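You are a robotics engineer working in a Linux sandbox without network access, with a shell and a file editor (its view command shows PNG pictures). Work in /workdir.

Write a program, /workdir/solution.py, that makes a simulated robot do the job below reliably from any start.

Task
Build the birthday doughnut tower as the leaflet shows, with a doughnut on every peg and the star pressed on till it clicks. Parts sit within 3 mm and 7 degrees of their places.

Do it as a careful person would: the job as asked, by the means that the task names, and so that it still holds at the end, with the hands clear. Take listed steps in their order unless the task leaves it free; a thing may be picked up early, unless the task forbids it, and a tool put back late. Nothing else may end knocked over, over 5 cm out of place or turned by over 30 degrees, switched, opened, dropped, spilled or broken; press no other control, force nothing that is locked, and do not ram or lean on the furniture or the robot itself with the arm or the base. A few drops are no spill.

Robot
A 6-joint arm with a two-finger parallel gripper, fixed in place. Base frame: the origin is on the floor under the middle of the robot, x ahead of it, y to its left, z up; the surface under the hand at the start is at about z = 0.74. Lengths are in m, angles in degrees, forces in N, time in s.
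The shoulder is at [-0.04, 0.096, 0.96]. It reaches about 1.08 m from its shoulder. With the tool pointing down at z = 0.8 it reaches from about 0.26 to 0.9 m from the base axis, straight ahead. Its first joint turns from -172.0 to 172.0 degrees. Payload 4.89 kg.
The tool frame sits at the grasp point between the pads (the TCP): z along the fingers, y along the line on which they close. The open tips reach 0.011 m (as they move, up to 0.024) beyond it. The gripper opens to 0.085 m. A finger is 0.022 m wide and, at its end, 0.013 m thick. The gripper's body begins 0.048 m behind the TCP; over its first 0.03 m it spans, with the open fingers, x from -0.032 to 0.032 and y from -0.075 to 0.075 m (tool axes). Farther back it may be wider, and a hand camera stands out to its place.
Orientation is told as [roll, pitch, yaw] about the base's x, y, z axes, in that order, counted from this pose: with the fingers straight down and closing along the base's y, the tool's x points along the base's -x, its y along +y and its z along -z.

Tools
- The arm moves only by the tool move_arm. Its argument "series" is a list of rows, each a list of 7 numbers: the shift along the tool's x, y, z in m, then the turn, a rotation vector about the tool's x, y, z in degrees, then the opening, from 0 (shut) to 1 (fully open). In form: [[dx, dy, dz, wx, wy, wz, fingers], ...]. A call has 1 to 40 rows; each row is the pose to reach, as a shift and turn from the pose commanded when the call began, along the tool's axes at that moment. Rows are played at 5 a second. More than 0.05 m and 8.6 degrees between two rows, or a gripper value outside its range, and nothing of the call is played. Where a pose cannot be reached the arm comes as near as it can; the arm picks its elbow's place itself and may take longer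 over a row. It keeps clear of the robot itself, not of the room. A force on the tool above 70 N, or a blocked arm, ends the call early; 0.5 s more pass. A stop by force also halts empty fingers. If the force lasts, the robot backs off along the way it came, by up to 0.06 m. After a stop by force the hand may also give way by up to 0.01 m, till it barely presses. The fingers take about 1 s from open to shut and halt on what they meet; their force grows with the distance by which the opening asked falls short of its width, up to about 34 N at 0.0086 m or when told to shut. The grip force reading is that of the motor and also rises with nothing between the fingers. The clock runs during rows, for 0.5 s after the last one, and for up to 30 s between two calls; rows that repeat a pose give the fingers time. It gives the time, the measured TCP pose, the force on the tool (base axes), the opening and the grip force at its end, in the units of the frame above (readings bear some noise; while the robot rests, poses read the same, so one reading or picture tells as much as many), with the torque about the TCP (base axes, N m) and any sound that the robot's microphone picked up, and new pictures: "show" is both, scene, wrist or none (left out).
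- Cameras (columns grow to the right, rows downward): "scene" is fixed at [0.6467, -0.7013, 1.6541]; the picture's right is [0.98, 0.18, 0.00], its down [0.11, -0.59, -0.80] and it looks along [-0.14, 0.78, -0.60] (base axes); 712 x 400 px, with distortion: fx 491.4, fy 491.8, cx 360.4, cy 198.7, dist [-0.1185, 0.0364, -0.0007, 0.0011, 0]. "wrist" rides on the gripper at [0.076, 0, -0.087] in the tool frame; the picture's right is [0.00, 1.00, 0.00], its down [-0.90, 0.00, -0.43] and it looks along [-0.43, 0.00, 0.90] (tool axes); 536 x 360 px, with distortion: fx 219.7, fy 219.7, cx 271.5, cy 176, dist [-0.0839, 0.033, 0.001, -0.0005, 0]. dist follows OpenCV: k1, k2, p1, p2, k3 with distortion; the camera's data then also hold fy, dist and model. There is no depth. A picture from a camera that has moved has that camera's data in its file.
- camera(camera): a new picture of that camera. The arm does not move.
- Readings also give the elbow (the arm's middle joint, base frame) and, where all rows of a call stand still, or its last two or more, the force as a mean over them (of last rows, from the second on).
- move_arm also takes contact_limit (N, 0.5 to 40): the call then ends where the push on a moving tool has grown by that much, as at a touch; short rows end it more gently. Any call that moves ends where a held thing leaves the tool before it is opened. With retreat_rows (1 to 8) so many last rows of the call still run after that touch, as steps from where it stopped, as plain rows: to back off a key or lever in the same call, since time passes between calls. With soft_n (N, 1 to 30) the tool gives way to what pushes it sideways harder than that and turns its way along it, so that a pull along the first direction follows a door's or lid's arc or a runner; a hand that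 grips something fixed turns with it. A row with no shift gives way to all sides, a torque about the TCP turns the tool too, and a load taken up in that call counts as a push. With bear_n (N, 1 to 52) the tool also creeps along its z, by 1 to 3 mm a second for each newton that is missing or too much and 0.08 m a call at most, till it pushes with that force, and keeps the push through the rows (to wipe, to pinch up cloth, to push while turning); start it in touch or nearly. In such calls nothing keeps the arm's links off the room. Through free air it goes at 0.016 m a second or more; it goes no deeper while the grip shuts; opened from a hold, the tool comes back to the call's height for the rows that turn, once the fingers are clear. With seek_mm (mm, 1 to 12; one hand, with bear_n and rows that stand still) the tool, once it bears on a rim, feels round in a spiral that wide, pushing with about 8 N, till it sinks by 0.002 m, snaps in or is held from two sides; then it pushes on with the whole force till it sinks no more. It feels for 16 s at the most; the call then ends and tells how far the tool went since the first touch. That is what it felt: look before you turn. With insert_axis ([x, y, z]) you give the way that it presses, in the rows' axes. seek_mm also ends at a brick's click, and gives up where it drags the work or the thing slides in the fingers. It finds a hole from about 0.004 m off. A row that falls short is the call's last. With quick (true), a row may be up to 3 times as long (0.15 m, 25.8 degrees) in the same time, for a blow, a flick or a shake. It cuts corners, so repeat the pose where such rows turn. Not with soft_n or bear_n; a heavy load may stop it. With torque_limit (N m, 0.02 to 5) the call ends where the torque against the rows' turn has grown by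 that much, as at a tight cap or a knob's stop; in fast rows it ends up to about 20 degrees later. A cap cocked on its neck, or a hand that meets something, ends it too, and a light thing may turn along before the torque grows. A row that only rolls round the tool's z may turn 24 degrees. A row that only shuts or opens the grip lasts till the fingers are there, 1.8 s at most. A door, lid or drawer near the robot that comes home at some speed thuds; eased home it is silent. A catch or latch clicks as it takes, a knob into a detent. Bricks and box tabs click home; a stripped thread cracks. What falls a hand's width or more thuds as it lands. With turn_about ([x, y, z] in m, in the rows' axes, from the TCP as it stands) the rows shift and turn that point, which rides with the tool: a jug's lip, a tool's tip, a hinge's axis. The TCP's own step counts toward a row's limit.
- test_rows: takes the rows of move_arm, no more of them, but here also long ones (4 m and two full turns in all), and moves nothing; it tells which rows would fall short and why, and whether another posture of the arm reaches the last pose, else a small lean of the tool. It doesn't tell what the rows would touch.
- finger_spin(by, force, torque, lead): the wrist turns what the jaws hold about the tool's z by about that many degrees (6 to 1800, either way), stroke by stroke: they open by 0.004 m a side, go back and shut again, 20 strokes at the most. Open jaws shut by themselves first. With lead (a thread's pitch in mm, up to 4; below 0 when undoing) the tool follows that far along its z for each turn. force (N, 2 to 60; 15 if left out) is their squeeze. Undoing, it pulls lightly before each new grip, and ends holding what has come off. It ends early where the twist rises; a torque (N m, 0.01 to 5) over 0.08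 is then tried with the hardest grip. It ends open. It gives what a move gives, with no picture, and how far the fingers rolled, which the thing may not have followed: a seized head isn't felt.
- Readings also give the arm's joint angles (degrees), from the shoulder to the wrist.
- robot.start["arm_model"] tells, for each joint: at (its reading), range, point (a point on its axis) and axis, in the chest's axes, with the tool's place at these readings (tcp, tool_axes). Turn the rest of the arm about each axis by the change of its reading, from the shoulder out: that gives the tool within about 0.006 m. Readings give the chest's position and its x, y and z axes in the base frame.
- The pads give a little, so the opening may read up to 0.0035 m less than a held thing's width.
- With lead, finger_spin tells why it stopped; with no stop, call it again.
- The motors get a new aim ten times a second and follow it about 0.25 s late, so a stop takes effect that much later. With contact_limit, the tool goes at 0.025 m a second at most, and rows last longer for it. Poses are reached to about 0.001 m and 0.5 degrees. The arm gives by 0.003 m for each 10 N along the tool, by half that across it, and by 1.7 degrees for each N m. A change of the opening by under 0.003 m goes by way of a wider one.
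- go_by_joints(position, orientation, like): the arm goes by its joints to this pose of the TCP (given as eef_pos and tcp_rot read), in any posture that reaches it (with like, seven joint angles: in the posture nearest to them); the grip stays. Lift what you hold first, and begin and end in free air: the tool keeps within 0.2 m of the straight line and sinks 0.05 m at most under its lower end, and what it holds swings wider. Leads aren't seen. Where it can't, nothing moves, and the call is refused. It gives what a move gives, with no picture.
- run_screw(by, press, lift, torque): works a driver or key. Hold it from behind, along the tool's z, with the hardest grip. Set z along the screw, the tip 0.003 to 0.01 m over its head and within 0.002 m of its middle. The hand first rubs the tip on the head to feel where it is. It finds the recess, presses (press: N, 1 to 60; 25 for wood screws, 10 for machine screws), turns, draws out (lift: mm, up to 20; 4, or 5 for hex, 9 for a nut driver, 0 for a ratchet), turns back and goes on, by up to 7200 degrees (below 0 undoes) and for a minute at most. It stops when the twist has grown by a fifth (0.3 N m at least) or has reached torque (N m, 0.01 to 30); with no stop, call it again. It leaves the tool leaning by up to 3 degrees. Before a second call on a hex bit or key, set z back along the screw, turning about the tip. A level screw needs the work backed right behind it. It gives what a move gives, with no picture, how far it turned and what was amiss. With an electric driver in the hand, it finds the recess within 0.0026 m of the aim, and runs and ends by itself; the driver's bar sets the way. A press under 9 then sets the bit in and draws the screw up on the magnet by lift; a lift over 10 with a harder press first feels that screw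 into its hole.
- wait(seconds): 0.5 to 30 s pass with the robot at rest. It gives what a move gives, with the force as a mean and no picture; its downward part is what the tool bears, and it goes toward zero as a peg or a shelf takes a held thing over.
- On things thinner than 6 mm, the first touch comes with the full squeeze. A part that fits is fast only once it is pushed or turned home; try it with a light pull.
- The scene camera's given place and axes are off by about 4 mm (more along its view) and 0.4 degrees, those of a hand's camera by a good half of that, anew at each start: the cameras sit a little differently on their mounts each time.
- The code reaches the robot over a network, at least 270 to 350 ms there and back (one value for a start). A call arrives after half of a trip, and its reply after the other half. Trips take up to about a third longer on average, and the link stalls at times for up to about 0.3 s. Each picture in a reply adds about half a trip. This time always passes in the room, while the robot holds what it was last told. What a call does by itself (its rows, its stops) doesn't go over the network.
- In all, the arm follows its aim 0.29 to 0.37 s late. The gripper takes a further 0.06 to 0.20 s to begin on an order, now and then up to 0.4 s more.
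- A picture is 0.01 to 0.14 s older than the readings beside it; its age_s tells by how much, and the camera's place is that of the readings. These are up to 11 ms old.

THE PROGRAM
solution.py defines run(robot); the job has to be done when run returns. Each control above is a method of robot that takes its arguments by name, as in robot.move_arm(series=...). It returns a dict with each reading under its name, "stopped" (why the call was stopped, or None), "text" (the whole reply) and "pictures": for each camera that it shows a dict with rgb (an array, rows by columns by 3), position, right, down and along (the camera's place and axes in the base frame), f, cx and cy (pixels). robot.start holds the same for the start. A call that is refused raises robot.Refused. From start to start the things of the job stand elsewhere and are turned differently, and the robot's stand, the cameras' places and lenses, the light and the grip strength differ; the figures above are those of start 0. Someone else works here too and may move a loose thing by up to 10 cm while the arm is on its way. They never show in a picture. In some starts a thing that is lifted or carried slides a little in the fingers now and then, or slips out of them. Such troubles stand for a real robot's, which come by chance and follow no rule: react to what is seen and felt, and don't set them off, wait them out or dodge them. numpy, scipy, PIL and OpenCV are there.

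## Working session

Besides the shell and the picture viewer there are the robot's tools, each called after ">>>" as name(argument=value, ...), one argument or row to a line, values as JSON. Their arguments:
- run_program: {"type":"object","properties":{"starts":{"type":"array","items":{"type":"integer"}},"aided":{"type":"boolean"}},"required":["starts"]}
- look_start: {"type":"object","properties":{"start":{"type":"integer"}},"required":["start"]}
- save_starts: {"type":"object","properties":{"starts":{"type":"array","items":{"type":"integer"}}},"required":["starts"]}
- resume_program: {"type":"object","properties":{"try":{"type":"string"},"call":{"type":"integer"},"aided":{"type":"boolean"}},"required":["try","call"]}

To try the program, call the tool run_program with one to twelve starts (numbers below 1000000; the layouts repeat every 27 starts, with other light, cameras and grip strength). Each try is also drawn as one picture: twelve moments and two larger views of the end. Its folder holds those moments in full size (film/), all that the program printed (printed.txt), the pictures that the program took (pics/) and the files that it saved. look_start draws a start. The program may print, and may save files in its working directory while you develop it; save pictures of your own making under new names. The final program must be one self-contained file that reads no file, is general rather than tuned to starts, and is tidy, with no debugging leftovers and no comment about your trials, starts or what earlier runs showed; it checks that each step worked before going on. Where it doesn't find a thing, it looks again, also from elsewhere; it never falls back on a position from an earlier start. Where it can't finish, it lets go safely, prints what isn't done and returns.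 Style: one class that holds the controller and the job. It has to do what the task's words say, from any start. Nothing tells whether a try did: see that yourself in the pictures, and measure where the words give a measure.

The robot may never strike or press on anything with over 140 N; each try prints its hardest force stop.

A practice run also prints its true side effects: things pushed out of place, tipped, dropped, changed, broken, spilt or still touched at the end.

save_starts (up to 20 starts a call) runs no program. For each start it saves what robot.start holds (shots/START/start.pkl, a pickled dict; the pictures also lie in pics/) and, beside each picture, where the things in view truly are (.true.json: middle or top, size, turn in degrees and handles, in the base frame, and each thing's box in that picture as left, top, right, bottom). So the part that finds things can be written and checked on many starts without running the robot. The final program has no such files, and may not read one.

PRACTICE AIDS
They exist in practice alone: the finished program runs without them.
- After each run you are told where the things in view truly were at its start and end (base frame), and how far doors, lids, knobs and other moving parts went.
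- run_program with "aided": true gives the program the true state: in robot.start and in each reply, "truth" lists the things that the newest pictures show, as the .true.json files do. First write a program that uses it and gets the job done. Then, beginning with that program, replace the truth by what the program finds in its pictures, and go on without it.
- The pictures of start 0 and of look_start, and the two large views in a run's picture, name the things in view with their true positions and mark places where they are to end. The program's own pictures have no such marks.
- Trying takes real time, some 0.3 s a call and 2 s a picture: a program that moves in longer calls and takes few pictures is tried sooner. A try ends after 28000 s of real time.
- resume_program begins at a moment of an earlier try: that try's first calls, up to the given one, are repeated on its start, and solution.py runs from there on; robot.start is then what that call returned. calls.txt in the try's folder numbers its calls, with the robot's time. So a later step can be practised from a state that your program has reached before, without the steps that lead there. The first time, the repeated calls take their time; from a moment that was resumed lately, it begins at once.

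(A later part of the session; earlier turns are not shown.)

```bash
cd /workdir && sed -n 290,575p src/f_job.py; cat dev_tail.py
```

```text
            thing.place, thing.sure = None, False
        elif len(views) > 1 and thing.kind == 'middle plate':
            thing.pose = shift(thing.pose[:3, 3]) @ turn(0, 0, yaw_of(seen.pose))
        return thing.place is not None

    def check_step(self, kind, tolerance):
        """Looks at a finished step from three sides before the next one covers it."""
        tier = [thing for thing in self.things if thing.kind == kind]
        views = self.look_at(np.mean([middle_of(thing) for thing in tier], 0), 3, 0.24 if kind == 'chocolate' else 0.19)
        if not all(map(self.check_tower, views[:2])):
            self.locate_tower()
        return all([self.confirm(thing, best_views(views, middle_of(thing)), tolerance) for thing in tier])

    # ------------------------------------------------------------ planning

    def best_hold(self, thing, poses, grasp, openings, solids, limit=np.inf, sweep=0):
        """The best way to hold the part at one of the poses, or None. The tool may have to turn by sweep there."""
        best = None
        for index, pose in enumerate(poses):
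            tools = pose @ spins(thing.kind) @ grasp.pose
            costs, widths = rate_holds(tools, moved(thing, pose), grasp.width, openings, solids, self.ground, limit)
            costs = np.max([np.roll(costs, -k) for k in range(sweep // SYMMETRY[thing.kind] + 1)], 0)
            if costs.min() < limit:
                spin, limit = costs.argmin(), costs.min()
                best = Record(cost=limit, tool=tools[spin], opening=widths[spin], index=index, spin=spins(thing.kind)[spin])
        return best

    def plan(self, thing, goals, sweep=0):
        """The best grasp that serves both to pick the part and to put it at one of the goals, or None."""
        best, limit, solids = None, np.inf, self.obstacles(but=thing)
        for grasp in grasps(thing.kind):
            pick = self.best_hold(thing, [thing.pose], grasp, PICK_OPENINGS, solids, limit - grasp.cost)
            put = pick and self.best_hold(thing, goals, grasp, RELEASE_OPENINGS, solids, limit - grasp.cost - pick.cost, sweep)
            if put:
                best, limit = Record(grasp=grasp, pick=pick, put=put), grasp.cost + pick.cost + put.cost - 0.05
            if grasp.cost > limit:
                break
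        return best

    def resting_places(self, thing, tilt):
        """Poses on free, flat patches of the table; a tilted part points its top to one side of the robot."""
        size = np.linalg.norm(corners_of(thing) - middle_of(thing), axis=1).max()
        spots = apply(self.table, block(np.arange(0.05 + size, 0.45, 0.02), np.arange(-1, 1, 0.02), (0,)))
        heights = self.ground(spots[:, None] + [heading(a) * size * s for a in range(0, 360, 20) for s in (0.3, 0.65, 1)])
        space = gaps(np.c_[spots + 0.025 * UP, np.full(len(spots), size)][:, None], self.obstacles(but=thing)).min(1)
        cost = (np.linalg.norm(spots - middle_of(thing), axis=1) / 2 - 6 * space + 30 * np.ptp(heights, axis=1)
                + abs(np.linalg.norm((spots - SHOULDER)[:, :2], axis=1) - 0.6))
        cost[space < 0.012], poses = np.inf, []
        while len(poses) < 6 and np.isfinite(cost.min()):
            spot, floor = spots[cost.argmin()], heights[cost.argmin()].max()
            cost[np.linalg.norm(spots - spot, axis=1) < 0.06] = np.inf
            for aside in (-90, 90) if thing.kind in DOUGHNUTS else (-35, 35):
                pose = (shift(spot) @ turn(0, 0, bearing_of(spot) - 90 + aside) @ turn(tilt, 0, 0)
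                        @ shift(0, 0, -MIDDLE[thing.kind] * MM))
                poses.append(shift(0, 0, floor - corners_of(moved(thing, pose))[:, 2].min()) @ pose)
        return poses

    # ------------------------------------------------------------ handling

    def pick(self, thing, plan):
        """Takes the part, checking it just before and after."""
        tool, grasp = plan.pick.tool, plan.grasp
        self.travel(backed_off(tool, STAND_OFF), plan.pick.opening)
        self.trouble_at, thing.sure = middle_of(thing), False
        seen = fit(thing, [self.look()], (4, 4, 1, 1, 1, 3), self.others(thing))
        if seen.score < PASS_SCORE or np.linalg.norm(middle_of(seen) - middle_of(thing)) > 4 * MM:
            raise RuntimeError(f'the {thing.kind} is not where it was')
        tool = shift(middle_of(seen) - middle_of(thing)) @ tool
        self.slide(backed_off(tool, 0.06))
        if self.slide(tool, 5 * MM, touch=4):
            if distance_between(self.tool, tool) > 3 * MM:
                raise RuntimeError(f'the fingers met something on the way to the {thing.kind}')
            self.rise(1.5 * MM)
        self.play([self.command], grasp.width - 6 * MM if thing.kind in DOUGHNUTS else 0)
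        if not -3.5 * MM < self.width - grasp.width < 2.5 * MM:
            self.play([self.command], plan.pick.opening)
            raise RuntimeError(f'the fingers did not get the {thing.kind}')
        self.things, self.held = self.others(thing), moved(thing, np.linalg.inv(grasp.pose))
        self.held.width, self.held.solids = self.width, SOLIDS[thing.kind]
        on_peg = gap_between(thing, solids_of([self.tower()])) < 0
        self.rise(0.025 + on_peg * ENTRY[thing.kind] * MM, 8 * MM)
        self.check_grip(self.look())

    def check_grip(self, view):
        """Measures how the part sits in the fingers; it can only slide and pivot between the pads."""
        held = self.in_hand(view)[0]
        spin = 4 if held.kind == 'middle plate' else 0.3
        seen = fit(held, [view], (3, 0.3, 3, 0.3, 4, spin), axes=view.tool[:3, :3], reaches=(9, 5, 3, 2))
        if seen.score < 0.55:
            seen = max(seen, find_in_hand(held, view), key=lambda one: one.score)
        if seen.score > 0.3:
            self.held.pose = np.linalg.inv(view.tool) @ seen.pose

    def carry(self, goals, height, sweep=0):
        """Brings the held part over the best of the goals, and gives the way to put it there with a view from above."""
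        for _ in range(4):
            before = self.held.pose
            put = self.best_hold(self.held, goals, Record(pose=np.linalg.inv(before), width=self.width),
                                 RELEASE_OPENINGS, self.obstacles(), sweep=sweep)
            if put is None:
                break
            hover = shift(0, 0, height) @ put.tool
            if distance_between(hover, self.command) < 0.012 and np.linalg.norm(rotvec_of(hover.T @ self.command)) < 15:
                self.slide(hover)
            else:
                self.travel(hover)
            put.view = self.look()
            self.check_grip(put.view)
            slip = np.linalg.inv(before) @ self.held.pose
            if np.linalg.norm(slip[:3, 3]) < 3 * MM and np.linalg.norm(rotvec_of(slip)) < 4:
                return put
        raise RuntimeError(f'the {self.held.kind} cannot be put down as it is held')

    def lower(self, goal, touch):
        """Lets the held part down at the goal till it touches, and tells how far above the goal it is."""
        self.slide(shift(0, 0, -4 * MM) @ goal @ np.linalg.inv(self.held.pose), 3 * MM, touch)
        return (self.tool @ self.held.pose - goal)[2, 3]

    def hold_over(self, goal, height):
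        self.slide(shift(0, 0, height) @ goal @ np.linalg.inv(self.held.pose), 5 * MM)

    def let_go(self, opening, pose):
        """Opens, backs off, and gives the part's record."""
        thing, self.held = moved(self.held, pose), None
        self.things.append(thing)
        self.play([self.command], opening)
        self.slide(backed_off(self.command, 0.02), 7 * MM)
        self.slide(backed_off(self.command, STAND_OFF - 0.02), 0.02)
        return thing

    def set_down(self, goals):
        """Puts the held part on the table."""
        put = self.carry(goals, 0.03)
        goal = goals[put.index] @ put.spin
        self.hold_over(goal, 0.015)
        self.lower(shift(0, 0, -8 * MM) @ goal, 3)
        self.let_go(put.opening, self.tool @ self.held.pose)

    def feel_for_square(self, goal):
        """Turns the top plate step by step till its hidden socket drops over the pillar, then centres it there."""
        missed = False
        for angle in range(0, SWEEP['top plate'], 5):
            if self.lower(goal @ turn(0, 0, angle), 3) > 4 * MM:
                missed = True
                self.rise(3 * MM)
                self.hold_over(goal @ turn(0, 0, angle + 5), (self.command @ self.held.pose - goal)[2, 3])
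            elif missed:
                self.hold_over(goal @ turn(0, 0, angle + 5), 1.5 * MM)
                return goal @ turn(0, 0, angle + 5)
            else:
                self.hold_over(goal @ turn(0, 0, angle), 0.018)
                self.hold_over(goal @ turn(0, 0, angle + 5), 0.018)
        return None

    def seat(self, goal):
        """Lets the held part down over its peg and presses it home; tells whether it got there."""
        kind = self.held.kind
        if kind == 'top plate':
            goal = self.feel_for_square(goal)
            if goal is None:
                return False
        self.clicked = False
        height = self.lower(goal, 3)
        if kind not in DOUGHNUTS or 4 * MM < height < ENTRY[kind] * MM - 3 * MM:
            height = self.lower(goal, 15 if kind not in DOUGHNUTS else 6)
        if kind == 'star' and not self.clicked and height < 7 * MM:
            height = self.lower(shift(0, 0, -4 * MM) @ goal, 28)
        return self.clicked if kind == 'star' else height < 4 * MM

    def install(self):
        """Puts the held part in its place on the tower."""
        kind = self.held.kind
        for aside in ((0, 0), (0, 0), (2, 0), (-1, 1.7), (-1, -1.7), (0, 0)):
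            goals, places = self.goals(kind)
            height = (ENTRY[kind] + 10) * MM - (goals[0] - self.place_pose(kind, 0))[2, 3]
            put = self.carry(goals, height, SWEEP.get(kind, 0))
            if not self.check_tower(put.view):
                before = self.things[0].pose
                self.locate_tower()
                if self.things[0].pose is not before:
                    continue
                put = self.carry(goals, height, SWEEP.get(kind, 0))
            goal = shift(*np.multiply(aside, MM), 0) @ goals[put.index] @ put.spin
            self.hold_over(goal, height - 5 * MM)
            if self.seat(goal):
                thing = self.let_go(put.opening, goals[put.index] @ put.spin)
                thing.place = places[put.index]
                if not self.confirm(thing, [self.look()], 3.5 * MM):
                    raise RuntimeError(f'the {kind} does not seem to sit in its place')
                return
            print(f'The {kind} did not go down; trying again.')
            self.rise((goal - self.command @ self.held.pose)[2, 3] + height, 6 * MM)
            self.locate_tower()
        raise RuntimeError(f'the {kind} would not go into its place')

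    def shift_aside(self, things):
        """Moves one of the parts to a free patch, upright if that can be done; tells whether a way was found."""
        for upright_first, thing in product((True, False), things):
            if not thing.sure:
                self.inspect(thing)
                return True
            rests = self.resting_places(thing, 0 if upright_first else LYING.get(thing.kind, 0))
            plan = self.plan(thing, rests)
            if plan:
                self.pick(thing, plan)
                self.set_down(rests)
                return True
        return False

    def advance(self, kind):
        """Does the next thing that brings a part of this kind closer to its place."""
        goals, places = self.goals(kind)
        room_needed = solids_of([make_thing(kind, goal) for goal in goals])
        in_the_way = [thing for thing in self.loose() if gap_between(thing, room_needed) < 3 * MM]
        if self.shift_aside([thing for thing in in_the_way if thing.kind != kind]):
            return
        loose = sorted([thing for thing in in_the_way if thing.kind == kind] or self.loose(kind),
                       key=lambda thing: np.linalg.norm(middle_of(thing) - SHOULDER))
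        if not loose:
            return self.hunt(kind)
        for thing in loose:
            if not thing.sure:
                return self.inspect(thing)
            thing.place = next((place for place in places if self.sits_at(thing, place, 2.2 * MM)), None)
            if thing.place is not None:
                return
            plan = self.plan(thing, goals, SWEEP.get(kind, 0))
            if plan:
                self.pick(thing, plan)
                return self.install()
        neighbours = [thing for thing in self.loose() if thing.kind != kind and gap_between(thing, solids_of(loose)) < 0.04]
        if not self.shift_aside(loose) and not self.shift_aside(neighbours):
            for thing in loose:
                thing.sure = False
            raise RuntimeError(f'no way to grasp the {kind} was found')

    def free_hand(self):
        """Leaves the hand empty and clear of everything."""
        if self.held:
            self.rise(0.02)
            try:
                self.set_down(self.resting_places(self.held, 0) + self.resting_places(self.held, LYING.get(self.held.kind, 0)))
            except RuntimeError:
                if self.held:
                    self.slide(shift(0, 0, TABLE_Z - self.command[2, 3]) @ self.command, 5 * MM, touch=3)
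                    self.let_go(self.width + 9 * MM, self.tool @ self.held.pose)
        elif clearance(self.command[None], self.balls(), self.obstacles())[0] < 0.03:
            self.slide(raised(self.command, 0.07), 0.015)

    def do_step(self, kind):
        """Does one step of the leaflet, through whatever setbacks."""
        checks = 0
        for _ in range(3 * len(STEPS[kind][1]) + 16):
            try:
                self.free_hand()
                if self.goals(kind)[0]:
                    self.advance(kind)
                else:
                    checks += 1
                    if self.check_step(kind, 2.2 * MM if checks < 3 else 3 * MM):
                        return
            except (RuntimeError, self.robot.Refused) as setback:
                print(f'Setback: {setback}.')
        raise RuntimeError(f'the step with the {kind} could not be finished')

    def build(self):
        undone = list(STEPS)
        try:
            self.learn_room()
            while undone:
                self.do_step(undone[0])
                undone.pop(0)
            print('The tower is built, and the star has clicked.')
        except (RuntimeError, self.robot.Refused) as setback:
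            print(f'Stopped, as {setback}. Not done: {", ".join(undone)}.')
        finally:
            self.free_hand()
            self.slide(raised(self.command, 0.08), 0.02)


def run(robot):
    TowerBuilder(robot).build()


# ================================================================ DEV ONLY
import pickle, time, traceback
np.set_printoptions(precision=1, suppress=True, linewidth=200)
DEV = Record(n=0, log={}, snaps={}, out=None, truth=[], t0=time.process_time(), t=0)
NAME = {'round tower base': 'base', 'star topper': 'star'}
def say(*a):
    print('%3d %5.0f %4.0f' % (DEV.n, DEV.t, time.process_time() - DEV.t0), *a, file=DEV.out, flush=True)
def err(f, axes=np.eye(3)):
    c = [t for t in DEV.truth if NAME.get(t['name'], t['name'].replace(' doughnut', '')) == f.kind]
    if not c: return ''
    h = np.vstack([p.points for p in SOLIDS[f.kind]])[:, 2].max()
    ctr = f.pose[:3, 3] + f.pose[:3, 2] * h / 2
    t = min(c, key=lambda t: np.linalg.norm(ctr - t['centre']))
    if np.linalg.norm(ctr - t['centre']) > .04 and f.kind in DOUGHNUTS: return ''
    return 'ERR %s tilt %.0f/%s%s' % ((ctr - t['centre']) @ axes * 1000, tilt_of(f.pose), t['tilt'], '' if SYMMETRY[f.kind] < 90 else ' yaw %.1f' % wrap(yaw_of(f.pose) - t['yaw'], 90))
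class Spy:
    def __init__(s, r): s.r = r; s.start = r.start; s.Refused = r.Refused; DEV.log[0] = s.strip(r.start)
    def strip(s, o):
        return {**o, 'pictures': {k: {a: b for a, b in v.items() if a != 'rgb'} for k, v in o.get('pictures', {}).items()}}
    def __getattr__(s, name):
        def call(**k):
            o = getattr(s.r, name)(**k); DEV.n += 1; DEV.log[DEV.n] = {**s.strip(o), 'args': k}; DEV.t = o.get('t', DEV.t)
            if o.get('pictures') and 'truth' in o: DEV.truth = o['truth']['things'] if isinstance(o['truth'], dict) else o['truth']
            if o.get('heard'): say('HEARD', o['heard'])
            if o['stopped'] and 'as was asked' not in o['stopped']: say('STOPPED', o['stopped'], o['wrist_force'])
            return o
        return call
def hook(name, after=None, before=None):
    f = getattr(TowerBuilder, name)
    def g(self, *a, **k):
        b = before(self, *a, **k) if before else None
        r = f(self, *a, **k)
        if after: after(self, r, b, *a, **k)
        return r
    setattr(TowerBuilder, name, g)
def cp(t): return t and moved(t, t.pose)
def snap(s, r, b):
    r.n = DEV.n; DEV.snaps[DEV.n] = dict(things=[cp(t) for t in s.things], held=cp(s.held), command=s.command, width=s.width, opening=s.opening, tool=s.tool)
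hook('look', snap)
def stock(s, r, b, views, centre, reach, *a):
    say('stock', [v.n for v in views], centre[:2] * 1000, 'lacking', {k: s.lacking(k) for k in STEPS if s.lacking(k)})
    for t in s.things:
        if not any(t is o for o in b) and (t.kind not in DOUGHNUTS or t.score < .68 or tilt_of(t.pose) > 1 or reach < .3): say('   ', t.kind, middle_of(t) * 1000, 'tilt %.0f score %.2f' % (tilt_of(t.pose), t.score), err(t))
hook('take_stock', stock, lambda s, *a, **k: list(s.things))
hook('learn_room', lambda s, r, b: say('room', len(s.room), 'mount', s.mount[:3, 3] * 1000, rotvec_of(s.mount), s.things[0].pose[:3, 3] * 1000, '%.1f' % yaw_of(s.things[0].pose), err(s.things[0])))
def planned(s, r, b, thing, goals, *a):
    if not r: return say('plan', thing.kind, middle_of(thing) * 1000, 'NONE')
    say('plan', thing.kind, middle_of(thing) * 1000, 'cost %.1f+%.1f+%.1f' % (r.grasp.cost, r.pick.cost, r.put.cost), 'w %.0f/%.0f/%.0f' % (r.grasp.width * 1e3, r.pick.opening * 1e3, r.put.opening * 1e3), 'tilts %.0f %.0f' % (180 - tilt_of(r.pick.tool), 180 - tilt_of(r.put.tool)), 'tcp', r.grasp.pose[:3, 3] * 1000)
hook('plan', planned)
def gripped(s, r, b, view):
    d = s.held.pose @ np.linalg.inv(b); h = s.in_hand(view)[0]
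    say('  grip w %.1f' % (s.width * 1e3), 'd', (middle_of(s.held) - middle_of(moved(s.held, b))) * 1000, rotvec_of(d), 'score %.2f' % DEV.score, err(h, view.tool[:3, :3]))
hook('check_grip', gripped, lambda s, v: s.held.pose)
_fit = fit
def fit(thing, views, *a, **k):
    r = _fit(thing, views, *a, **k); DEV.score = r.score; DEV.last = (thing, r); return r
hook('check_tower', lambda s, r, b, v: say('  tower', r, 'score %.2f' % DEV.score, (DEV.last[1].pose - DEV.last[0].pose)[:2, 3] * 1000))
hook('locate_tower', lambda s, r, b, *a: say('  LOCATE', 'score %.2f' % DEV.score, (DEV.last[1].pose - DEV.last[0].pose)[:2, 3] * 1000, (s.things[0].pose - b)[:2, 3] * 1000, err(s.things[0])), lambda s, *a: s.things[0].pose)
hook('lower', lambda s, r, b, goal, touch: say('  lower %d N: %.1f' % (touch, r * 1000), (s.tool @ s.held.pose - goal)[:2, 3] * 1000, DEV.log[DEV.n]['wrist_force']))
def sat(s, r, b, thing, place, tol):
    e = np.linalg.inv(s.place_pose(thing.kind, place)) @ thing.pose
    if np.linalg.norm(e[:3, 3]) < .02: say('  sits', r, thing.kind, place, e[:3, 3] * 1000, 'tilt %.0f yaw %.1f score %.2f' % (tilt_of(e), wrap(yaw_of(e), 90), thing.score), err(thing))
hook('sits_at', sat)
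hook('confirm', lambda s, r, b, thing, views, tol: r or say('  NOT CONFIRMED', thing.kind, 'score %.2f' % DEV.score))
def slid(s, goal, step=.01, touch=None):
    if touch == 4: say('  standoff score %.2f' % DEV.score, (middle_of(DEV.last[1]) - middle_of(DEV.last[0])) * 1000, err(DEV.last[1]))
hook('slide', None, slid)
_print = print
def print(*a, **k):
    if 'file' not in k: say('PRINT', *a, '(last fit %.2f %s)' % (DEV.score, (middle_of(DEV.last[1]) - middle_of(DEV.last[0])) * 1000))
    _print(*a, **k)
def run(robot):
    DEV.out = open('dev.txt', 'w'); b = TowerBuilder(Spy(robot))
    try: b.build()
    except Exception: say(traceback.format_exc()); _print(traceback.format_exc()[-600:])
    say('END')
    pickle.dump(dict(log=DEV.log, snaps=DEV.snaps, state={k: v for k, v in vars(b).items() if k != 'robot'}), open('dev.pkl', 'wb'))
```

```bash
cd /workdir && cat src/c_vision.py
```

```text
# ---------------------------------------------------------------- pictures
# A view holds an undistorted, white-balanced picture, the camera's pose and lens, and a mask of the hand.

# For each paint, a mix of red, green and blue that is higher inside the outline than outside.
EDGE_MIX = {'gold': (0.55, 0, -1), 'plate': (0, 0, 1), 'red': (0.5, -1, 0), 'dough': (0.8, 0, -1),
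            'chocolate': (0.3, -0.8, -0.3), 'pink': (0.6, -1, 0.3), 'white': (-0.3, 0.3, 0.6)}


def make_view(shot, gain, mount, tool, opening):
    lens = np.array([[shot['f'], 0, shot['cx']], [0, shot.get('fy', shot['f']), shot['cy']], [0, 0, 1]])
    ideal = np.array([[shot['f'], 0, shot['cx']], [0, shot['f'], shot['cy']], [0, 0, 1]])
    source = cv2.initUndistortRectifyMap(lens, np.array(shot.get('dist', [0.0] * 5)), None, ideal,
                                         shot['rgb'].shape[1::-1], cv2.CV_32FC2)[0]
    rgb = cv2.remap(shot['rgb'].astype(np.float32), source, None, cv2.INTER_CUBIC).clip(0, 255) * gain
    axes = Rotation.from_matrix(np.transpose([shot['right'], shot['down'], shot['along']]))
    given = shift(shot['position']) @ turn(axes.as_rotvec(degrees=True))
    view = Record(rgb=rgb, given=given, pose=given @ mount, focal=shot['f'], centre=ideal[:2, 2], tool=tool,
                  clear=np.pad(np.ones(np.subtract(rgb.shape[:2], 10), np.float32), 5), tints={}, layers={})
    mask_out(view, [apply(tool, corners) for corners in finger_corners(round(opening / MM))])
    return view


def mask_out(view, point_sets):
    for points in point_sets:
        corners = silhouette(view, points).corners.round().astype(np.int32)
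        cv2.fillConvexPoly(view.clear, corners, 0)
        cv2.polylines(view.clear, [corners], True, 0, 4)


def white_balance(views):
    """The gains that make the table's grey neutral, at a fixed brightness."""
    pixels = np.vstack([view.rgb[:200:4, ::4].reshape(-1, 3) for view in views])
    low, high = np.percentile(pixels.mean(1), (40, 90))
    pixels = pixels[(pixels.mean(1) > low) & (pixels.mean(1) < high)]
    return np.float32(170 / np.median(pixels.mean(1)) / np.median(pixels / pixels.mean(1, keepdims=True), axis=0))


def project(view, points):
    local = (points - view.pose[:3, 3]) @ view.pose[:3, :3]
    return local[..., :2] / np.maximum(local[..., 2:], 1e-3) * view.focal + view.centre


def sample(image, pixels, outside=0.0):
    """The image's values at pixels (rows, columns, 2)."""
    return cv2.remap(image, pixels.astype(np.float32), None, cv2.INTER_LINEAR, borderValue=outside)


def tint(view, paint):
    """How much each pixel looks like a paint, from 0 to 1."""
    if paint not in view.tints:
        red, green, blue = cv2.split(view.rgb)
        warm, yellow = (red - green) / (red + green + 12), (green - blue) / (green + blue + 12)
        view.tints[paint] = {
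            'gold': lambda: ramp(yellow - 0.6 * warm, 0.17, 0.31) * ramp(warm, -0.02, 0.04),
            'red': lambda: ramp(warm, 0.3, 0.48) * ramp(yellow, -0.12, -0.06) * ramp(red, 30, 55),
            'pink': lambda: ramp(warm, 0.08, 0.2) * ramp(-yellow, 0, 0.06) * ramp(red / (blue + 1), 1.0, 1.2),
            'chocolate': lambda: ramp(warm, 0.03, 0.12) * ramp(-green, -85, -60) * ramp(yellow, -0.04, 0.02),
            'dough': lambda: ramp(warm, 0.07, 0.12) * ramp(yellow, 0.12, 0.22) * ramp(green / (red + 1), 0.55, 0.63),
            'white': lambda: ramp(green, 40, 80) * ramp(-abs(warm), -0.1, -0.06) * ramp(-abs(yellow), -0.2, -0.12),
            'plate': lambda: ramp(green, 30, 60) * ramp(-abs(warm), -0.1, -0.06) * ramp(-abs(yellow), -0.15, -0.09),
        }[paint]().astype(np.float32)
    return view.tints[paint]


def layers(view, paint):
    """Two channels: the paint's edge mix, and how well a pixel suits the inside of its outline."""
    if paint not in view.layers:
        view.layers[paint] = cv2.merge([view.rgb @ np.float32(EDGE_MIX[paint]), tint(view, paint)])
    return view.layers[paint]


def silhouette(view, points):
    """The order of the points on their outline in the picture, its corners and outward normals."""
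    pixels = project(view, points)
    order = cv2.convexHull(pixels.astype(np.float32), returnPoints=False).ravel()
    corners = pixels[order]
    sides = np.roll(corners, -1, 0) - corners
    lengths = np.maximum(np.hypot(*sides.T), 1e-9)
    return Record(order=order, corners=corners, lengths=lengths, normals=sides[:, ::-1] * [1, -1] / lengths[:, None],
                  low=corners.min(0) - 2, high=corners.max(0) + 2, height=points[:, 2].mean())


def silhouettes(view, things):
    shapes = []
    for thing in things:
        if (middle_of(thing) - view.pose[:3, 3]) @ view.pose[:3, 2] > 0.03:
            for piece in thing.solids:
                shapes.append(silhouette(view, apply(thing.pose, piece.points)))
                shapes[-1].paint = piece.paint
    return shapes


def outline(view, thing, blockers=(), spacing=2.5):
    """Points on the thing's visible outline, by paint: {paint: (points, normals in the picture)}."""
    shapes, found = silhouettes(view, [thing]), {}
    for piece, shape in zip(thing.solids, shapes):
        ends = np.r_[0, np.cumsum(shape.lengths)]
        steps = np.arange(0.5, ends[-1] + 0.5, max(spacing, ends[-1] * spacing / 400)).clip(max=ends[-1] - 1e-9)
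        side = np.searchsorted(ends, steps, 'right') - 1
        share = ((steps - ends[side]) / shape.lengths[side])[:, None]
        first, second = piece.points[shape.order[side]], piece.points[np.roll(shape.order, -1)[side]]
        points = apply(thing.pose, first + (second - first) * share)
        pixels = project(view, points)
        seen = sample(view.clear, pixels[None])[0] > 0.99
        for other in (*shapes, *blockers):
            hides = other.paint == shape.paint or other.height > shape.height - 4 * MM
            if other is not shape and hides and (other.low < shape.high).all() and (shape.low < other.high).all():
                seen &= (pixels @ other.normals.T - (other.corners * other.normals).sum(1)).max(1) > 1.5
        if seen.any():
            found.setdefault(piece.paint, []).append((points[seen], shape.normals[side][seen]))
    return {paint: tuple(map(np.vstack, zip(*parts))) for paint, parts in found.items()}


def find_edges(view, paint, pixels, normals, reach):
    """Where the paint's edge lies along each normal (pixels), and how clear it is (0 to 1)."""
    steps = np.arange(-reach - 2.5, reach + 2.51, 0.25)
    strips = sample(layers(view, paint), pixels[:, None] + normals[:, None] * steps[:, None])
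    steps, drop = steps[10:-10], (strips[:, 7:-13, 0] - strips[:, 13:-7, 0])
    suits = np.maximum(strips[:, :-20, 1], strips[:, 4:-16, 1])
    if paint not in ('plate', 'white'):
        suits *= 1 - 0.7 * np.minimum(strips[:, 20:, 1], strips[:, 18:-2, 1])
    peaks = np.zeros_like(drop)
    peaks[:, 1:-1] = drop[:, 1:-1] * ((drop[:, 1:-1] >= drop[:, 2:]) & (drop[:, 1:-1] >= drop[:, :-2]))
    best = (np.sqrt(np.maximum(peaks, 0)) * (0.3 + suits) / (1 + 0.5 * (steps / reach) ** 2)).argmax(1)
    rows = np.arange(len(best))
    crest = np.maximum(drop - 0.7 * drop[rows, best, None], 0) * (abs(steps - steps[best, None]) < 1.1) + 1e-9
    return crest @ steps / crest.sum(1), ramp(peaks[rows, best], 2, 8) * (0.3 + 0.7 * suits[rows, best])


def edge_equations(view, thing, blockers, reach):
    """For each point of the outline: its miss, its weight, and how motions of thing and camera change the miss."""
    equations = [np.empty((0, 14))]
    for paint, (points, normals) in outline(view, thing, blockers).items():
        miss, weight = find_edges(view, paint, project(view, points), normals, reach)
        local = (points - view.pose[:3, 3]) @ view.pose[:3, :3]
        slope = np.c_[normals, -(normals * local[:, :2]).sum(1) / local[:, 2]] * view.focal / local[:, 2:]
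        push = slope @ view.pose[:3, :3].T
        equations.append(np.c_[miss, weight, push * MM, np.radians(np.cross(points - middle_of(thing), push)),
                               -slope * MM, -np.radians(np.cross(local, slope))])
    return np.vstack(equations)


def solve_edges(equations, columns, leeway, so_far, reach):
    """The step (mm, degrees) that best meets the edges, held back by each freedom's leeway."""
    miss, step = equations[:, 0], np.zeros(len(leeway))
    spring = 1 / np.square(leeway)
    for width in (reach, reach / 2, reach / 3, reach / 4):
        weight = equations[:, 1] / (1 + ((miss - columns @ step) / width) ** 2) ** 2
        step = np.linalg.solve(columns.T * weight @ columns + np.diag(spring), columns.T * weight @ miss - spring * so_far)
    return step


def nudged(thing, step, axes=np.eye(3)):
    centre = middle_of(thing)
    return moved(thing, shift(centre + axes @ step[:3] * MM) @ turn(axes @ step[3:6]) @ shift(-centre) @ thing.pose)


def fit(thing, views, leeway, others=(), axes=np.eye(3), reaches=(5, 3, 2, 2)):
    """A copy of the thing, drawn onto the edges in the views. Leeway is in mm and degrees, along and about the axes.

    Its score is the share of the visible outline that the pictures bear out.
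    """
    blockers, total = [silhouettes(view, others) for view in views], np.zeros(6)
    for reach in reaches:
        equations = np.vstack([np.empty((0, 14)),
                               *[edge_equations(view, thing, hiding, reach) for view, hiding in zip(views, blockers)]])
        columns = np.c_[equations[:, 2:5] @ axes, equations[:, 5:8] @ axes]
        step = solve_edges(equations, columns, np.maximum(leeway, 1e-3), total, reach)
        thing, total = nudged(thing, step, axes), total + step
    tolerance = np.maximum(np.linalg.norm(equations[:, 2:5], axis=1), 0.9)
    support = equations[:, 1] * ramp(-abs(equations[:, 0] - columns @ step) / tolerance, -1.6, -0.8)
    thing.score = support.sum() / max(len(support), 15)
    return thing


def best_offset(thing, offsets, views):
    """Among shifts of the thing, the one whose outline best parts its paint from the ground."""
    total, count = np.zeros(len(offsets)), 1
    for view in views:
        gap = max(1.4, 2.5 * MM * view.focal / np.linalg.norm(middle_of(thing) - view.pose[:3, 3]))
        for paint, (points, normals) in outline(view, thing, spacing=2 * gap).items():
            pixels = project(view, points + offsets[:, None])
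            inner, outer = (sample(layers(view, paint), pixels + side * gap * normals) for side in (-1, 1))
            total += (np.clip((inner[..., 0] - outer[..., 0]) / 25, -1, 1) * inner[..., 1]).sum(1)
            count += len(points)
    thing = moved(thing, shift(offsets[total.argmax()]) @ thing.pose)
    thing.score = total.max() / max(count, 12)
    return thing


@lru_cache(maxsize=None)
def resting_turns(kind, tumbled):
    """The ways in which a part stands; if tumbled, also those in which it leans or lies."""
    spins = {'base': range(0, 90, 9), 'middle plate': range(0, 90, 10), 'star': range(0, 180, 15),
             'long pillar': range(0, 90, 15), 'short pillar': range(0, 90, 15)}.get(kind, (0,))
    turns = [turn(0, 0, spin) for spin in spins]
    leans = {'long pillar': (90,), 'short pillar': (70, 90, 110), 'top plate': (20, 116), 'star': (100,),
             **dict.fromkeys(DOUGHNUTS, (25, 50, 80))}.get(kind, ())
    if tumbled:
        turns += [turn(0, 0, yaw) @ turn(lean, 0, 0) for lean in leans for yaw in range(0, 360, 15 if lean > 60 else 30)]
    return turns


def icing_match(doughnut, views):
    """How well the faces in view show the doughnut's icing on its top and bare dough underneath."""
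    total, weights = 0.0, 1e-6
    for view in views:
        sight = view.pose[:3, 3] - middle_of(doughnut)
        facing = sight @ doughnut.pose[:3, 2] / np.linalg.norm(sight)
        ring = np.array([heading(a) * 16 + UP * (22 if facing > 0 else 0) for a in range(0, 360, 15)]) * MM
        pixels = project(view, apply(doughnut.pose, ring))[None]
        weight = sample(view.clear, pixels) * facing ** 2
        total += (sample(tint(view, doughnut.kind if facing > 0 else 'dough'), pixels) * weight).sum()
        weights += weight.sum()
    return total / weights


def settle(thing, views, others=(), leeway=5):
    """The thing fitted with all freedoms; it stays level unless the views speak against that."""
    best = fit(thing, views, np.multiply((1, 1, 1, 2, 2, 2), leeway), others)
    if tilt_of(best.pose) < 20:
        level = fit(moved(best, upright(best.pose)), views, np.multiply((1, 1, 1, 0, 0, 2), leeway), others)
        if tilt_of(best.pose) < 3 or level.score > best.score - 0.04:
            best = level
    if thing.kind in DOUGHNUTS:
        best.score *= ramp(icing_match(best, views), 0.1, 0.45)
    best.score *= ramp(corners_of(best)[:, 2].min() - TABLE_Z, -0.012, -0.004)
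    return best


def search(kind, seed, views, others=(), tumbled=True):
    """The best pose of a part whose middle is near the seed."""
    across = np.arange(-15, 16, 3) * MM
    offsets, trials = block(across, across, np.arange(-8, 9, 4) * MM), []
    for rotation in resting_turns(kind, tumbled):
        thing = make_thing(kind, shift(seed) @ rotation @ shift(0, 0, -MIDDLE[kind] * MM))
        thing.pose[2, 3] += max(0, TABLE_Z + 8 * MM - corners_of(thing)[:, 2].min())
        trials.append(best_offset(thing, offsets, views))
    trials.sort(key=lambda trial: -trial.score)
    best = max((fit(trial, views, (5, 5, 5, 10, 10, 10), others) for trial in trials[:5]), key=lambda one: one.score)
    if kind in DOUGHNUTS and tumbled:
        flipped = moved(best, best.pose @ shift(0, 0, 23 * MM) @ turn(180, 0, 0))
        if icing_match(flipped, views) > icing_match(best, views) + 0.2:
            best = flipped
    return settle(best, views, others)


def find_in_hand(held, view):
    """The best pose of a part that has slid or pivoted between the pads."""
    axes, steps = view.tool[:3, :3], np.arange(-18, 19, 2) * MM
    trials = [best_offset(nudged(held, np.array([0, 0, 0, 0, pitch, 0]), axes), block(steps, (0,), steps) @ axes.T, [view])
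              for pitch in range(-48, 49, 8)]
    trials.sort(key=lambda trial: -trial.score)
    return max((fit(trial, [view], (3, 0.3, 3, 0.3, 6, 1), axes=axes) for trial in trials[:4]), key=lambda one: one.score)


def find_again(tower, views):
    """The best pose of a tower that was pushed along the table."""
    def spun(thing, angles, steps):
        offsets = block(steps * MM, steps * MM, (0,))
        trials = [best_offset(moved(thing, thing.pose @ turn(0, 0, angle)), offsets, views) for angle in angles]
        return sorted(trials, key=lambda trial: -trial.score)

    rough = spun(tower, range(-24, 25, 8), np.arange(-120, 121, 4))[0]
    trials = [fit(trial, views, (5, 5, 0, 0, 0, 3)) for trial in spun(rough, range(-90, 90, 3), np.arange(-6, 7, 3))[:6]]
    return max(trials, key=lambda one: one.score - abs(wrap(yaw_of(one.pose) - yaw_of(tower.pose))) / 3000)
```

```bash
cd /workdir && cat src/d_scene.py; cat lib.py mk.sh
```

```text
def calibrate(base, views):
    """Fits the base's pose together with how the camera sits on its mount, and gives both."""
    leeway = (50, 50, 1, 0.001, 0.001, 20, 8, 8, 8, 0.5, 0.5, 0.5)
    base = moved(base, shift(*base.pose[:2, 3], TABLE_Z) @ turn(0, 0, yaw_of(base.pose)))
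    mount, total = np.eye(4), np.zeros(12)
    for reach in (8, 6, 4, 3, 2, 2):
        for view in views:
            view.pose = view.given @ mount
        equations = np.vstack([edge_equations(view, base, (), reach) for view in views])
        step = solve_edges(equations, equations[:, 2:], leeway, total, reach)
        base, mount, total = nudged(base, step), mount @ shift(step[6:9] * MM) @ turn(step[9:]), total + step
    return base, mount


# ---------------------------------------------------------------- maps of the table
# A chart is a square grid in the base frame's x and y; its columns run along x and its rows along y.

def make_chart(centre, reach, cell):
    return Record(centre=centre, reach=reach, origin=centre[:2] - reach, cell=cell, size=int(2 * reach / cell))


def read_chart(chart, image, points):
    cells = np.clip(np.rint((points[..., :2] - chart.origin) / chart.cell).astype(int), 0, chart.size - 1)
    return image[cells[..., 1], cells[..., 0]]


def blend(chart, z, views, image_of, steepness):
    """The views' images laid onto a level plane and averaged, in favour of those that look straight down."""
    total, weights = 0, 1e-6
    axis = np.arange(chart.size, dtype=np.float32) * chart.cell
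    for view in views:
        corner = np.r_[chart.origin, z] - view.pose[:3, 3]
        lens = [[view.focal, 0, view.centre[0]], [0, view.focal, view.centre[1]], [0, 0, 1]]
        mapping = lens @ view.pose[:3, :3].T @ np.c_[np.eye(3)[:, :2] * chart.cell, corner]
        image, clear = (cv2.warpPerspective(source, mapping, (chart.size, chart.size),
                                            flags=cv2.INTER_LINEAR | cv2.WARP_INVERSE_MAP)
                        for source in (image_of(view), view.clear))
        x, y, drop = axis + np.float32(corner[0]), axis[:, None] + np.float32(corner[1]), np.float32(corner[2])
        ahead = x * view.pose[0, 2] + y * view.pose[1, 2] + drop * view.pose[2, 2] > 0.03
        weight = (clear * ahead * (drop ** 2 / (x * x + y * y + drop ** 2)) ** (steepness / 2))[..., None]
        total, weights = total + image.reshape(*clear.shape, -1) * weight, weights + weight
    return np.squeeze(total / weights).astype(np.float32)


def ring_scores(chart, image, inner, outer):
    """How evenly a circle of the inner radius is brighter than one of the outer radius (mm)."""
    def at(radius, angle):
        return np.roll(image, -np.rint(heading(angle)[1::-1] * radius * MM / chart.cell).astype(int), (0, 1))

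    return np.mean([np.clip((at(inner, a) - at(outer, a)) / 25, -1, 1) for a in range(0, 360, 15)], 0)


# Marks that lead to parts. A pale ring: its radii (mm, inside and outside), its height, and the middle above it.
RINGS = {'base': ([(116, 130)], 16, 0), 'middle plate': ([(76, 89)], 6, 0), 'top plate': ([(27, 39)], 18, 26),
         'white': ([(17, 31), (17, 0)], 20, -8)}
MARKS = {'base': ['base'], 'middle plate': ['middle plate'], 'top plate': ['top plate', 'gold'], 'star': ['red'],
         'long pillar': ['gold'], 'short pillar': ['gold'], **{kind: [kind, 'dough'] for kind in DOUGHNUTS}}
LOOKALIKES = {'middle plate': ['plate'], 'top plate': ['gold', 'plate', 'white', 'dough'], 'star': ['red', 'pink'],
              'long pillar': ['gold', 'dough'], 'short pillar': ['gold', 'dough'],
              'chocolate': ['dough', *DOUGHNUTS], 'pink': ['dough', 'red', *DOUGHNUTS], 'white': ['dough', 'plate', *DOUGHNUTS]}


def seeds(mark, views, chart, highest):
    """The places where a mark suggests a part's middle, best first. Parts may rest up to highest above the table."""
    if mark in RINGS:
        rings, height, rise = RINGS[mark]
        heights = TABLE_Z + height * MM + np.arange(0.003, highest + 0.004, 0.012)
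        images = [blend(chart, z, views, lambda view: view.rgb[..., 2].copy(), 6) for z in heights]
        votes = np.array([np.min([ring_scores(chart, image, *ring) for ring in rings], 0) for image in images])
        heights, blur = heights + rise * MM, 3 * MM
    else:
        tall = mark in ('gold', 'red')
        heights = TABLE_Z + np.arange(0.012, highest + (0.055 if tall else 0.03), 0.008)
        votes = np.array([blend(chart, z, views, lambda view: tint(view, mark), 3) for z in heights])
        blur = (5 if tall else 14) * MM
    votes = ndimage.gaussian_filter(votes, (0.6, blur / chart.cell, blur / chart.cell), mode='nearest')
    best = votes.max(0)
    peaks = np.argwhere((best == ndimage.maximum_filter(best, int(0.024 / chart.cell))) & (best > 0.05))
    return [np.r_[chart.origin + chart.cell * np.array([column, row]), heights[votes[:, row, column].argmax()]]
            for row, column in sorted(map(tuple, peaks), key=lambda peak: -best[peak])[:40]]


def best_views(views, point, most=4):
    """The views that show the point largest."""
    def size(view):
        offset = point - view.pose[:3, 3]
        around = project(view, point + 0.015 * np.array([heading(a) for a in (0, 90, 180, 270)]))
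        seen = sample(view.clear, around[None]).mean() * (offset @ view.pose[:3, 2] > 0.03)
        return seen * -offset[2] / (offset @ offset)

    return [view for view in sorted(views, key=size, reverse=True)[:most] if size(view) > 0.5]


def find_base(views, chart):
    trials = [search('base', seed, best_views(views, seed), tumbled=False)
              for seed in seeds('base', views, make_chart(chart.centre, chart.reach, 3 * MM), 0)[:3]]
    return max((trial for trial in trials if trial.score > 0.3), key=lambda trial: trial.score, default=None)


def square_up(base, views, table):
    """The base turned so that its axes are those of its square stud, with x nearest to the table's length."""
    eighths = [fit(moved(base, base.pose @ turn(0, 0, angle)), views, (0, 0, 0, 0, 0, 0)) for angle in (0, 45)]
    yaw = yaw_of(max(eighths, key=lambda one: one.score).pose)
    return moved(base, shift(base.pose[:3, 3]) @ turn(0, 0, yaw_of(table) + 90 + wrap(yaw - yaw_of(table), 90)))


def straight_edges(chart, image):
    """Long straight edges in a map: (one end, other end, step in brightness across)."""
    found = cv2.createLineSegmentDetector().detect(np.clip(image, 0, 255).astype(np.uint8))[0]
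    edges = []
    for ends in [] if found is None else found.reshape(-1, 2, 2) * chart.cell + chart.origin:
        along = ends[1] - ends[0]
        if np.linalg.norm(along) > 0.06:
            line, across = np.linspace(*ends, 20), along[::-1] * [1, -1] / np.linalg.norm(along) * 0.015
            sides = [np.median(read_chart(chart, image, line + sign * across)) for sign in (1, -1)]
            edges.append((*ends, abs(sides[0] - sides[1]) * (min(sides) > 5)))
    return edges


def raised_points(views):
    """Marks that two views agree on, which lie well above the table."""
    sift, points = cv2.SIFT_create(contrastThreshold=0.015), []
    marks = [sift.detectAndCompute(np.clip(view.rgb.mean(2), 0, 255).astype(np.uint8), view.clear.astype(np.uint8))
             for view in views]
    for (one, (keys, looks)), (two, (other_keys, other_looks)) in combinations(zip(views, marks), 2):
        if min(len(keys), len(other_keys)) < 2:
            continue
        for match, second in cv2.BFMatcher().knnMatch(looks, other_looks, k=2):
            if match.distance < 0.8 * second.distance:
                rays = np.array([view.pose[:3, :3] @ np.r_[(key.pt - view.centre) / view.focal, 1]
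                                 for view, key in ((one, keys[match.queryIdx]), (two, other_keys[match.trainIdx]))])
                depths = np.linalg.lstsq(rays.T * [1, -1], two.pose[:3, 3] - one.pose[:3, 3], rcond=None)[0]
                ends = np.array([one.pose[:3, 3], two.pose[:3, 3]]) + rays * depths[:, None]
                baseline = np.linalg.norm(np.cross(two.pose[:3, 3] - one.pose[:3, 3], rays[0] / np.linalg.norm(rays[0])))
                if depths.min() > 0.1 and baseline > 0.08 and np.linalg.norm(ends[0] - ends[1]) < 3 * MM:
                    points.append(ends.mean(0))
    points = np.reshape(points, (-1, 3))
    return points[points[:, 2] > TABLE_Z + 0.02]


def find_leaflet(views):
    """The standing leaflet as a solid that also takes in the room behind it, in a list that may be empty."""
    points, best = raised_points(views), np.empty((0, 3))
    random = np.random.default_rng(0)
    for _ in range(600 if len(points) > 12 else 0):
        a, b, c = points[random.choice(len(points), 3, replace=False)]
        normal = np.cross(b - a, c - a)
        normal /= np.linalg.norm(normal) + 1e-12
        near = points[abs((points - a) @ normal) < 5 * MM]
        if 0.25 < abs(normal[2]) < 0.75 and len(near) > len(best):
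            best = near
    if len(best) < 12:
        return []
    for _ in range(3):
        normal = np.linalg.svd(best - best.mean(0), full_matrices=False)[2][2]
        normal *= np.sign(normal[2])
        across = np.cross(UP, normal) / np.linalg.norm(normal[:2])
        near = (abs((points - best.mean(0)) @ normal) < 5 * MM) & (abs((points - best.mean(0)) @ across) < 0.3)
        best = points[near]
    slope = np.cross(normal, across)
    foot = best.mean(0) - slope * (best[:, 2].mean() - TABLE_Z) / slope[2]
    sides = np.percentile((best - foot) @ across, (1, 99)) + (-0.03, 0.03)
    face = np.array([foot + across * side + slope * rise for side in sides for rise in (0, 0.32)])
    return [solid(np.vstack([face, face[1::2] * [1, 1, 0] + UP * TABLE_Z]))]


def find_table(edges, robot_at):
    """The table's frame, from its front edge against the dark floor: x runs inwards and y to the left."""
    one, two, _ = max(edges, key=lambda edge: np.linalg.norm(edge[1] - edge[0]) * edge[2])
    inward = (two - one)[::-1] * [1, -1]
    inward *= np.sign(inward @ (one - robot_at[:2]))
    return shift(*one, TABLE_Z) @ turn(0, 0, np.degrees(np.arctan2(inward[1], inward[0])))


def find_wall(chart, brightness, table, leftmost):
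    """How far left (table frame) the hand may go: up to the dark seam at the wall's foot, or just past the things."""
    across = leftmost + np.arange(0.015, 0.33, 0.002)
    lines = apply(table, block(np.linspace(0.04, 0.5, 40), across, (0,))).reshape(40, -1, 3)
    seen = read_chart(chart, brightness, lines)
    seam = np.median(np.minimum(seen[:, :-24], seen[:, 24:]) - seen[:, 12:-12], 0)
    return across[12 + seam.argmax()] if seam.max() > 4 else leftmost + 0.06


def walls(table, left):
    """The wall on the left, the one behind the table, and the room under the ceiling that a shelf may take."""
    return [solid(apply(table, block(*spans))) for spans in (((-0.3, 1), (left - 0.01, left + 0.3), (0, 1)),
                                                            ((0.68, 1), (-2, 2), (0, 1)), ((0.48, 1), (-2, 2), (0.61, 1)))]


def regions(chart, mask, least_area):
    """The convex outlines (base x and y) of a mask's large patches."""
    mask = cv2.morphologyEx(mask.astype(np.uint8), cv2.MORPH_OPEN, np.ones((7, 7)))
    return [cv2.convexHull(patch)[:, 0] * chart.cell + chart.origin
            for patch in cv2.findContours(mask, cv2.RETR_EXTERNAL, cv2.CHAIN_APPROX_SIMPLE)[0]
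            if cv2.contourArea(patch) * chart.cell ** 2 > least_area]


def find_clutter(chart, picture):
    """Large blue, green and purple things, as solids of a hand's height."""
    red, green, blue = cv2.split(picture)
    return [solid([(*corner, z) for corner in patch for z in (TABLE_Z, TABLE_Z + 0.1)])
            for patch in regions(chart, np.maximum(green, blue) > 1.25 * red + 10, 0.004)]


def find_relief(chart, picture, edges):
    """How high the low things rise over the table: the wooden board, and rims along straight edges."""
    def cells(points):
        return np.rint((np.array(points) - chart.origin) / chart.cell).astype(np.int32)

    relief = np.zeros(picture.shape[:2], np.float32)
    for edge in edges:
        cv2.polylines(relief, [cells(edge[:2])], False, 0.012, 3)
    red, green, blue = cv2.split(picture)
    for patch in regions(chart, (red > 1.3 * blue) & (green > 1.15 * blue) & (green > 90), 0.01):
        cv2.fillConvexPoly(relief, cells(patch), 0.009)
    return relief
import glob,pickle,time,sys,json,os
exec(compile(''.join(open(f).read() for f in sorted(glob.glob('/workdir/src/[a-f]_*.py'))),'/workdir/v/all.py','exec'))
open('/workdir/v/all.py','w').write(''.join(open(f).read() for f in sorted(glob.glob('/workdir/src/[a-f]_*.py'))))
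from geo import truth
np.set_printoptions(precision=2,suppress=True,linewidth=160)
def toolpose(o):
    H=shift(o['eef_pos']); H[:3,:3]=Rotation.from_euler('xyz',o['tcp_rot'],degrees=True).as_matrix(); return H@FINGERS_DOWN
def mk(o,gain=np.ones(3,np.float32),mount=np.eye(4)):
    c=o['pictures']['wrist']
    if 'eef_pos' in o: T=toolpose(o)
    else:
        P=shift(c['position']);P[:3,:3]=np.array([c['right'],c['down'],c['along']]).T
        T=P@np.linalg.inv(shift(CAMERA_AT)@turn(0,-25.5,0)@turn(0,0,90))
    return make_view(c,gain,mount,T,o.get('width',.085))
def draw(v,things,size=None,at=None,z=3,others=()):
    im=cv2.resize((v.rgb*(.75+.25*v.clear[...,None])).clip(0,255).astype(np.uint8)[...,::-1],None,fx=z,fy=z,interpolation=cv2.INTER_CUBIC)
    for t in things:
        for p,(P,N) in outline(v,t,silhouettes(v,others)).items():
            for q in project(v,P): cv2.circle(im,tuple(((q+.5)*z-.5).round().astype(int)),1,(0,255,0),-1)
    if size:
        c=(project(v,middle_of(things[0]) if at is None else at)+.5)*z
        im=cv2.getRectSubPix(im,(size,size),tuple(map(float,c)))
    return im
def sheet(T,n,name='v/a.png'):
    T=list(T)+[T[0]*0]*(-len(T)%n);cv2.imwrite('/workdir/'+name,np.vstack([np.hstack(T[i:i+n]) for i in range(0,len(T),n)]))
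def log6(s): return pickle.load(open(f'/workdir/runs/006_start{s}/log.pkl','rb'))['log']
NAME={'round tower base':'base','star topper':'star'}
def kind_of(t): return NAME.get(t['name'],t['name'].replace(' doughnut',''))
def cmp(f,T):
    c=[t for t in T if kind_of(t)==f.kind]
    if not c: return None
    h=np.vstack([p.points for p in SOLIDS[f.kind]])[:,2].max()
    ctr=f.pose[:3,3]+f.pose[:3,2]*h/2
    t=min(c,key=lambda t:np.linalg.norm(ctr-t['centre']))
    return (ctr-t['centre'])*1000,tilt_of(f.pose),t['tilt'],wrap(yaw_of(f.pose)-t['yaw'],90)
def chartpic(b,views):
    ch=b.chart;im=blend(ch,.748,views,lambda v:v.rgb,8).clip(0,255).astype(np.uint8)[...,::-1].copy()
    im[b.relief>.01]=(0,200,200)
    px=lambda P:((P[:,:2]-ch.origin)/ch.cell).round().astype(np.int32)
    for s in b.room[:-1]: cv2.polylines(im,[cv2.convexHull(px(s.points))],True,(255,0,0),1)
    for t in b.things:
        cv2.polylines(im,[cv2.convexHull(px(corners_of(t)))],True,(0,255,0) if t.score>.55 else (0,0,255),1)
    cv2.polylines(im,[px(apply(b.table,np.array([[0,-1.,0],[0,1,0]])))],False,(0,0,255),1)
    M=cv2.getRotationMatrix2D((360,360),-45,1);return cv2.warpAffine(im,M,(720,720))[220:620][::-1]
#!/bin/bash
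cd /workdir
cat src/[a-f]_*.py > solution.py
[ "$1" != final ] && cat dev_tail.py >> solution.py
python -m py_compile solution.py && wc -l solution.py
```

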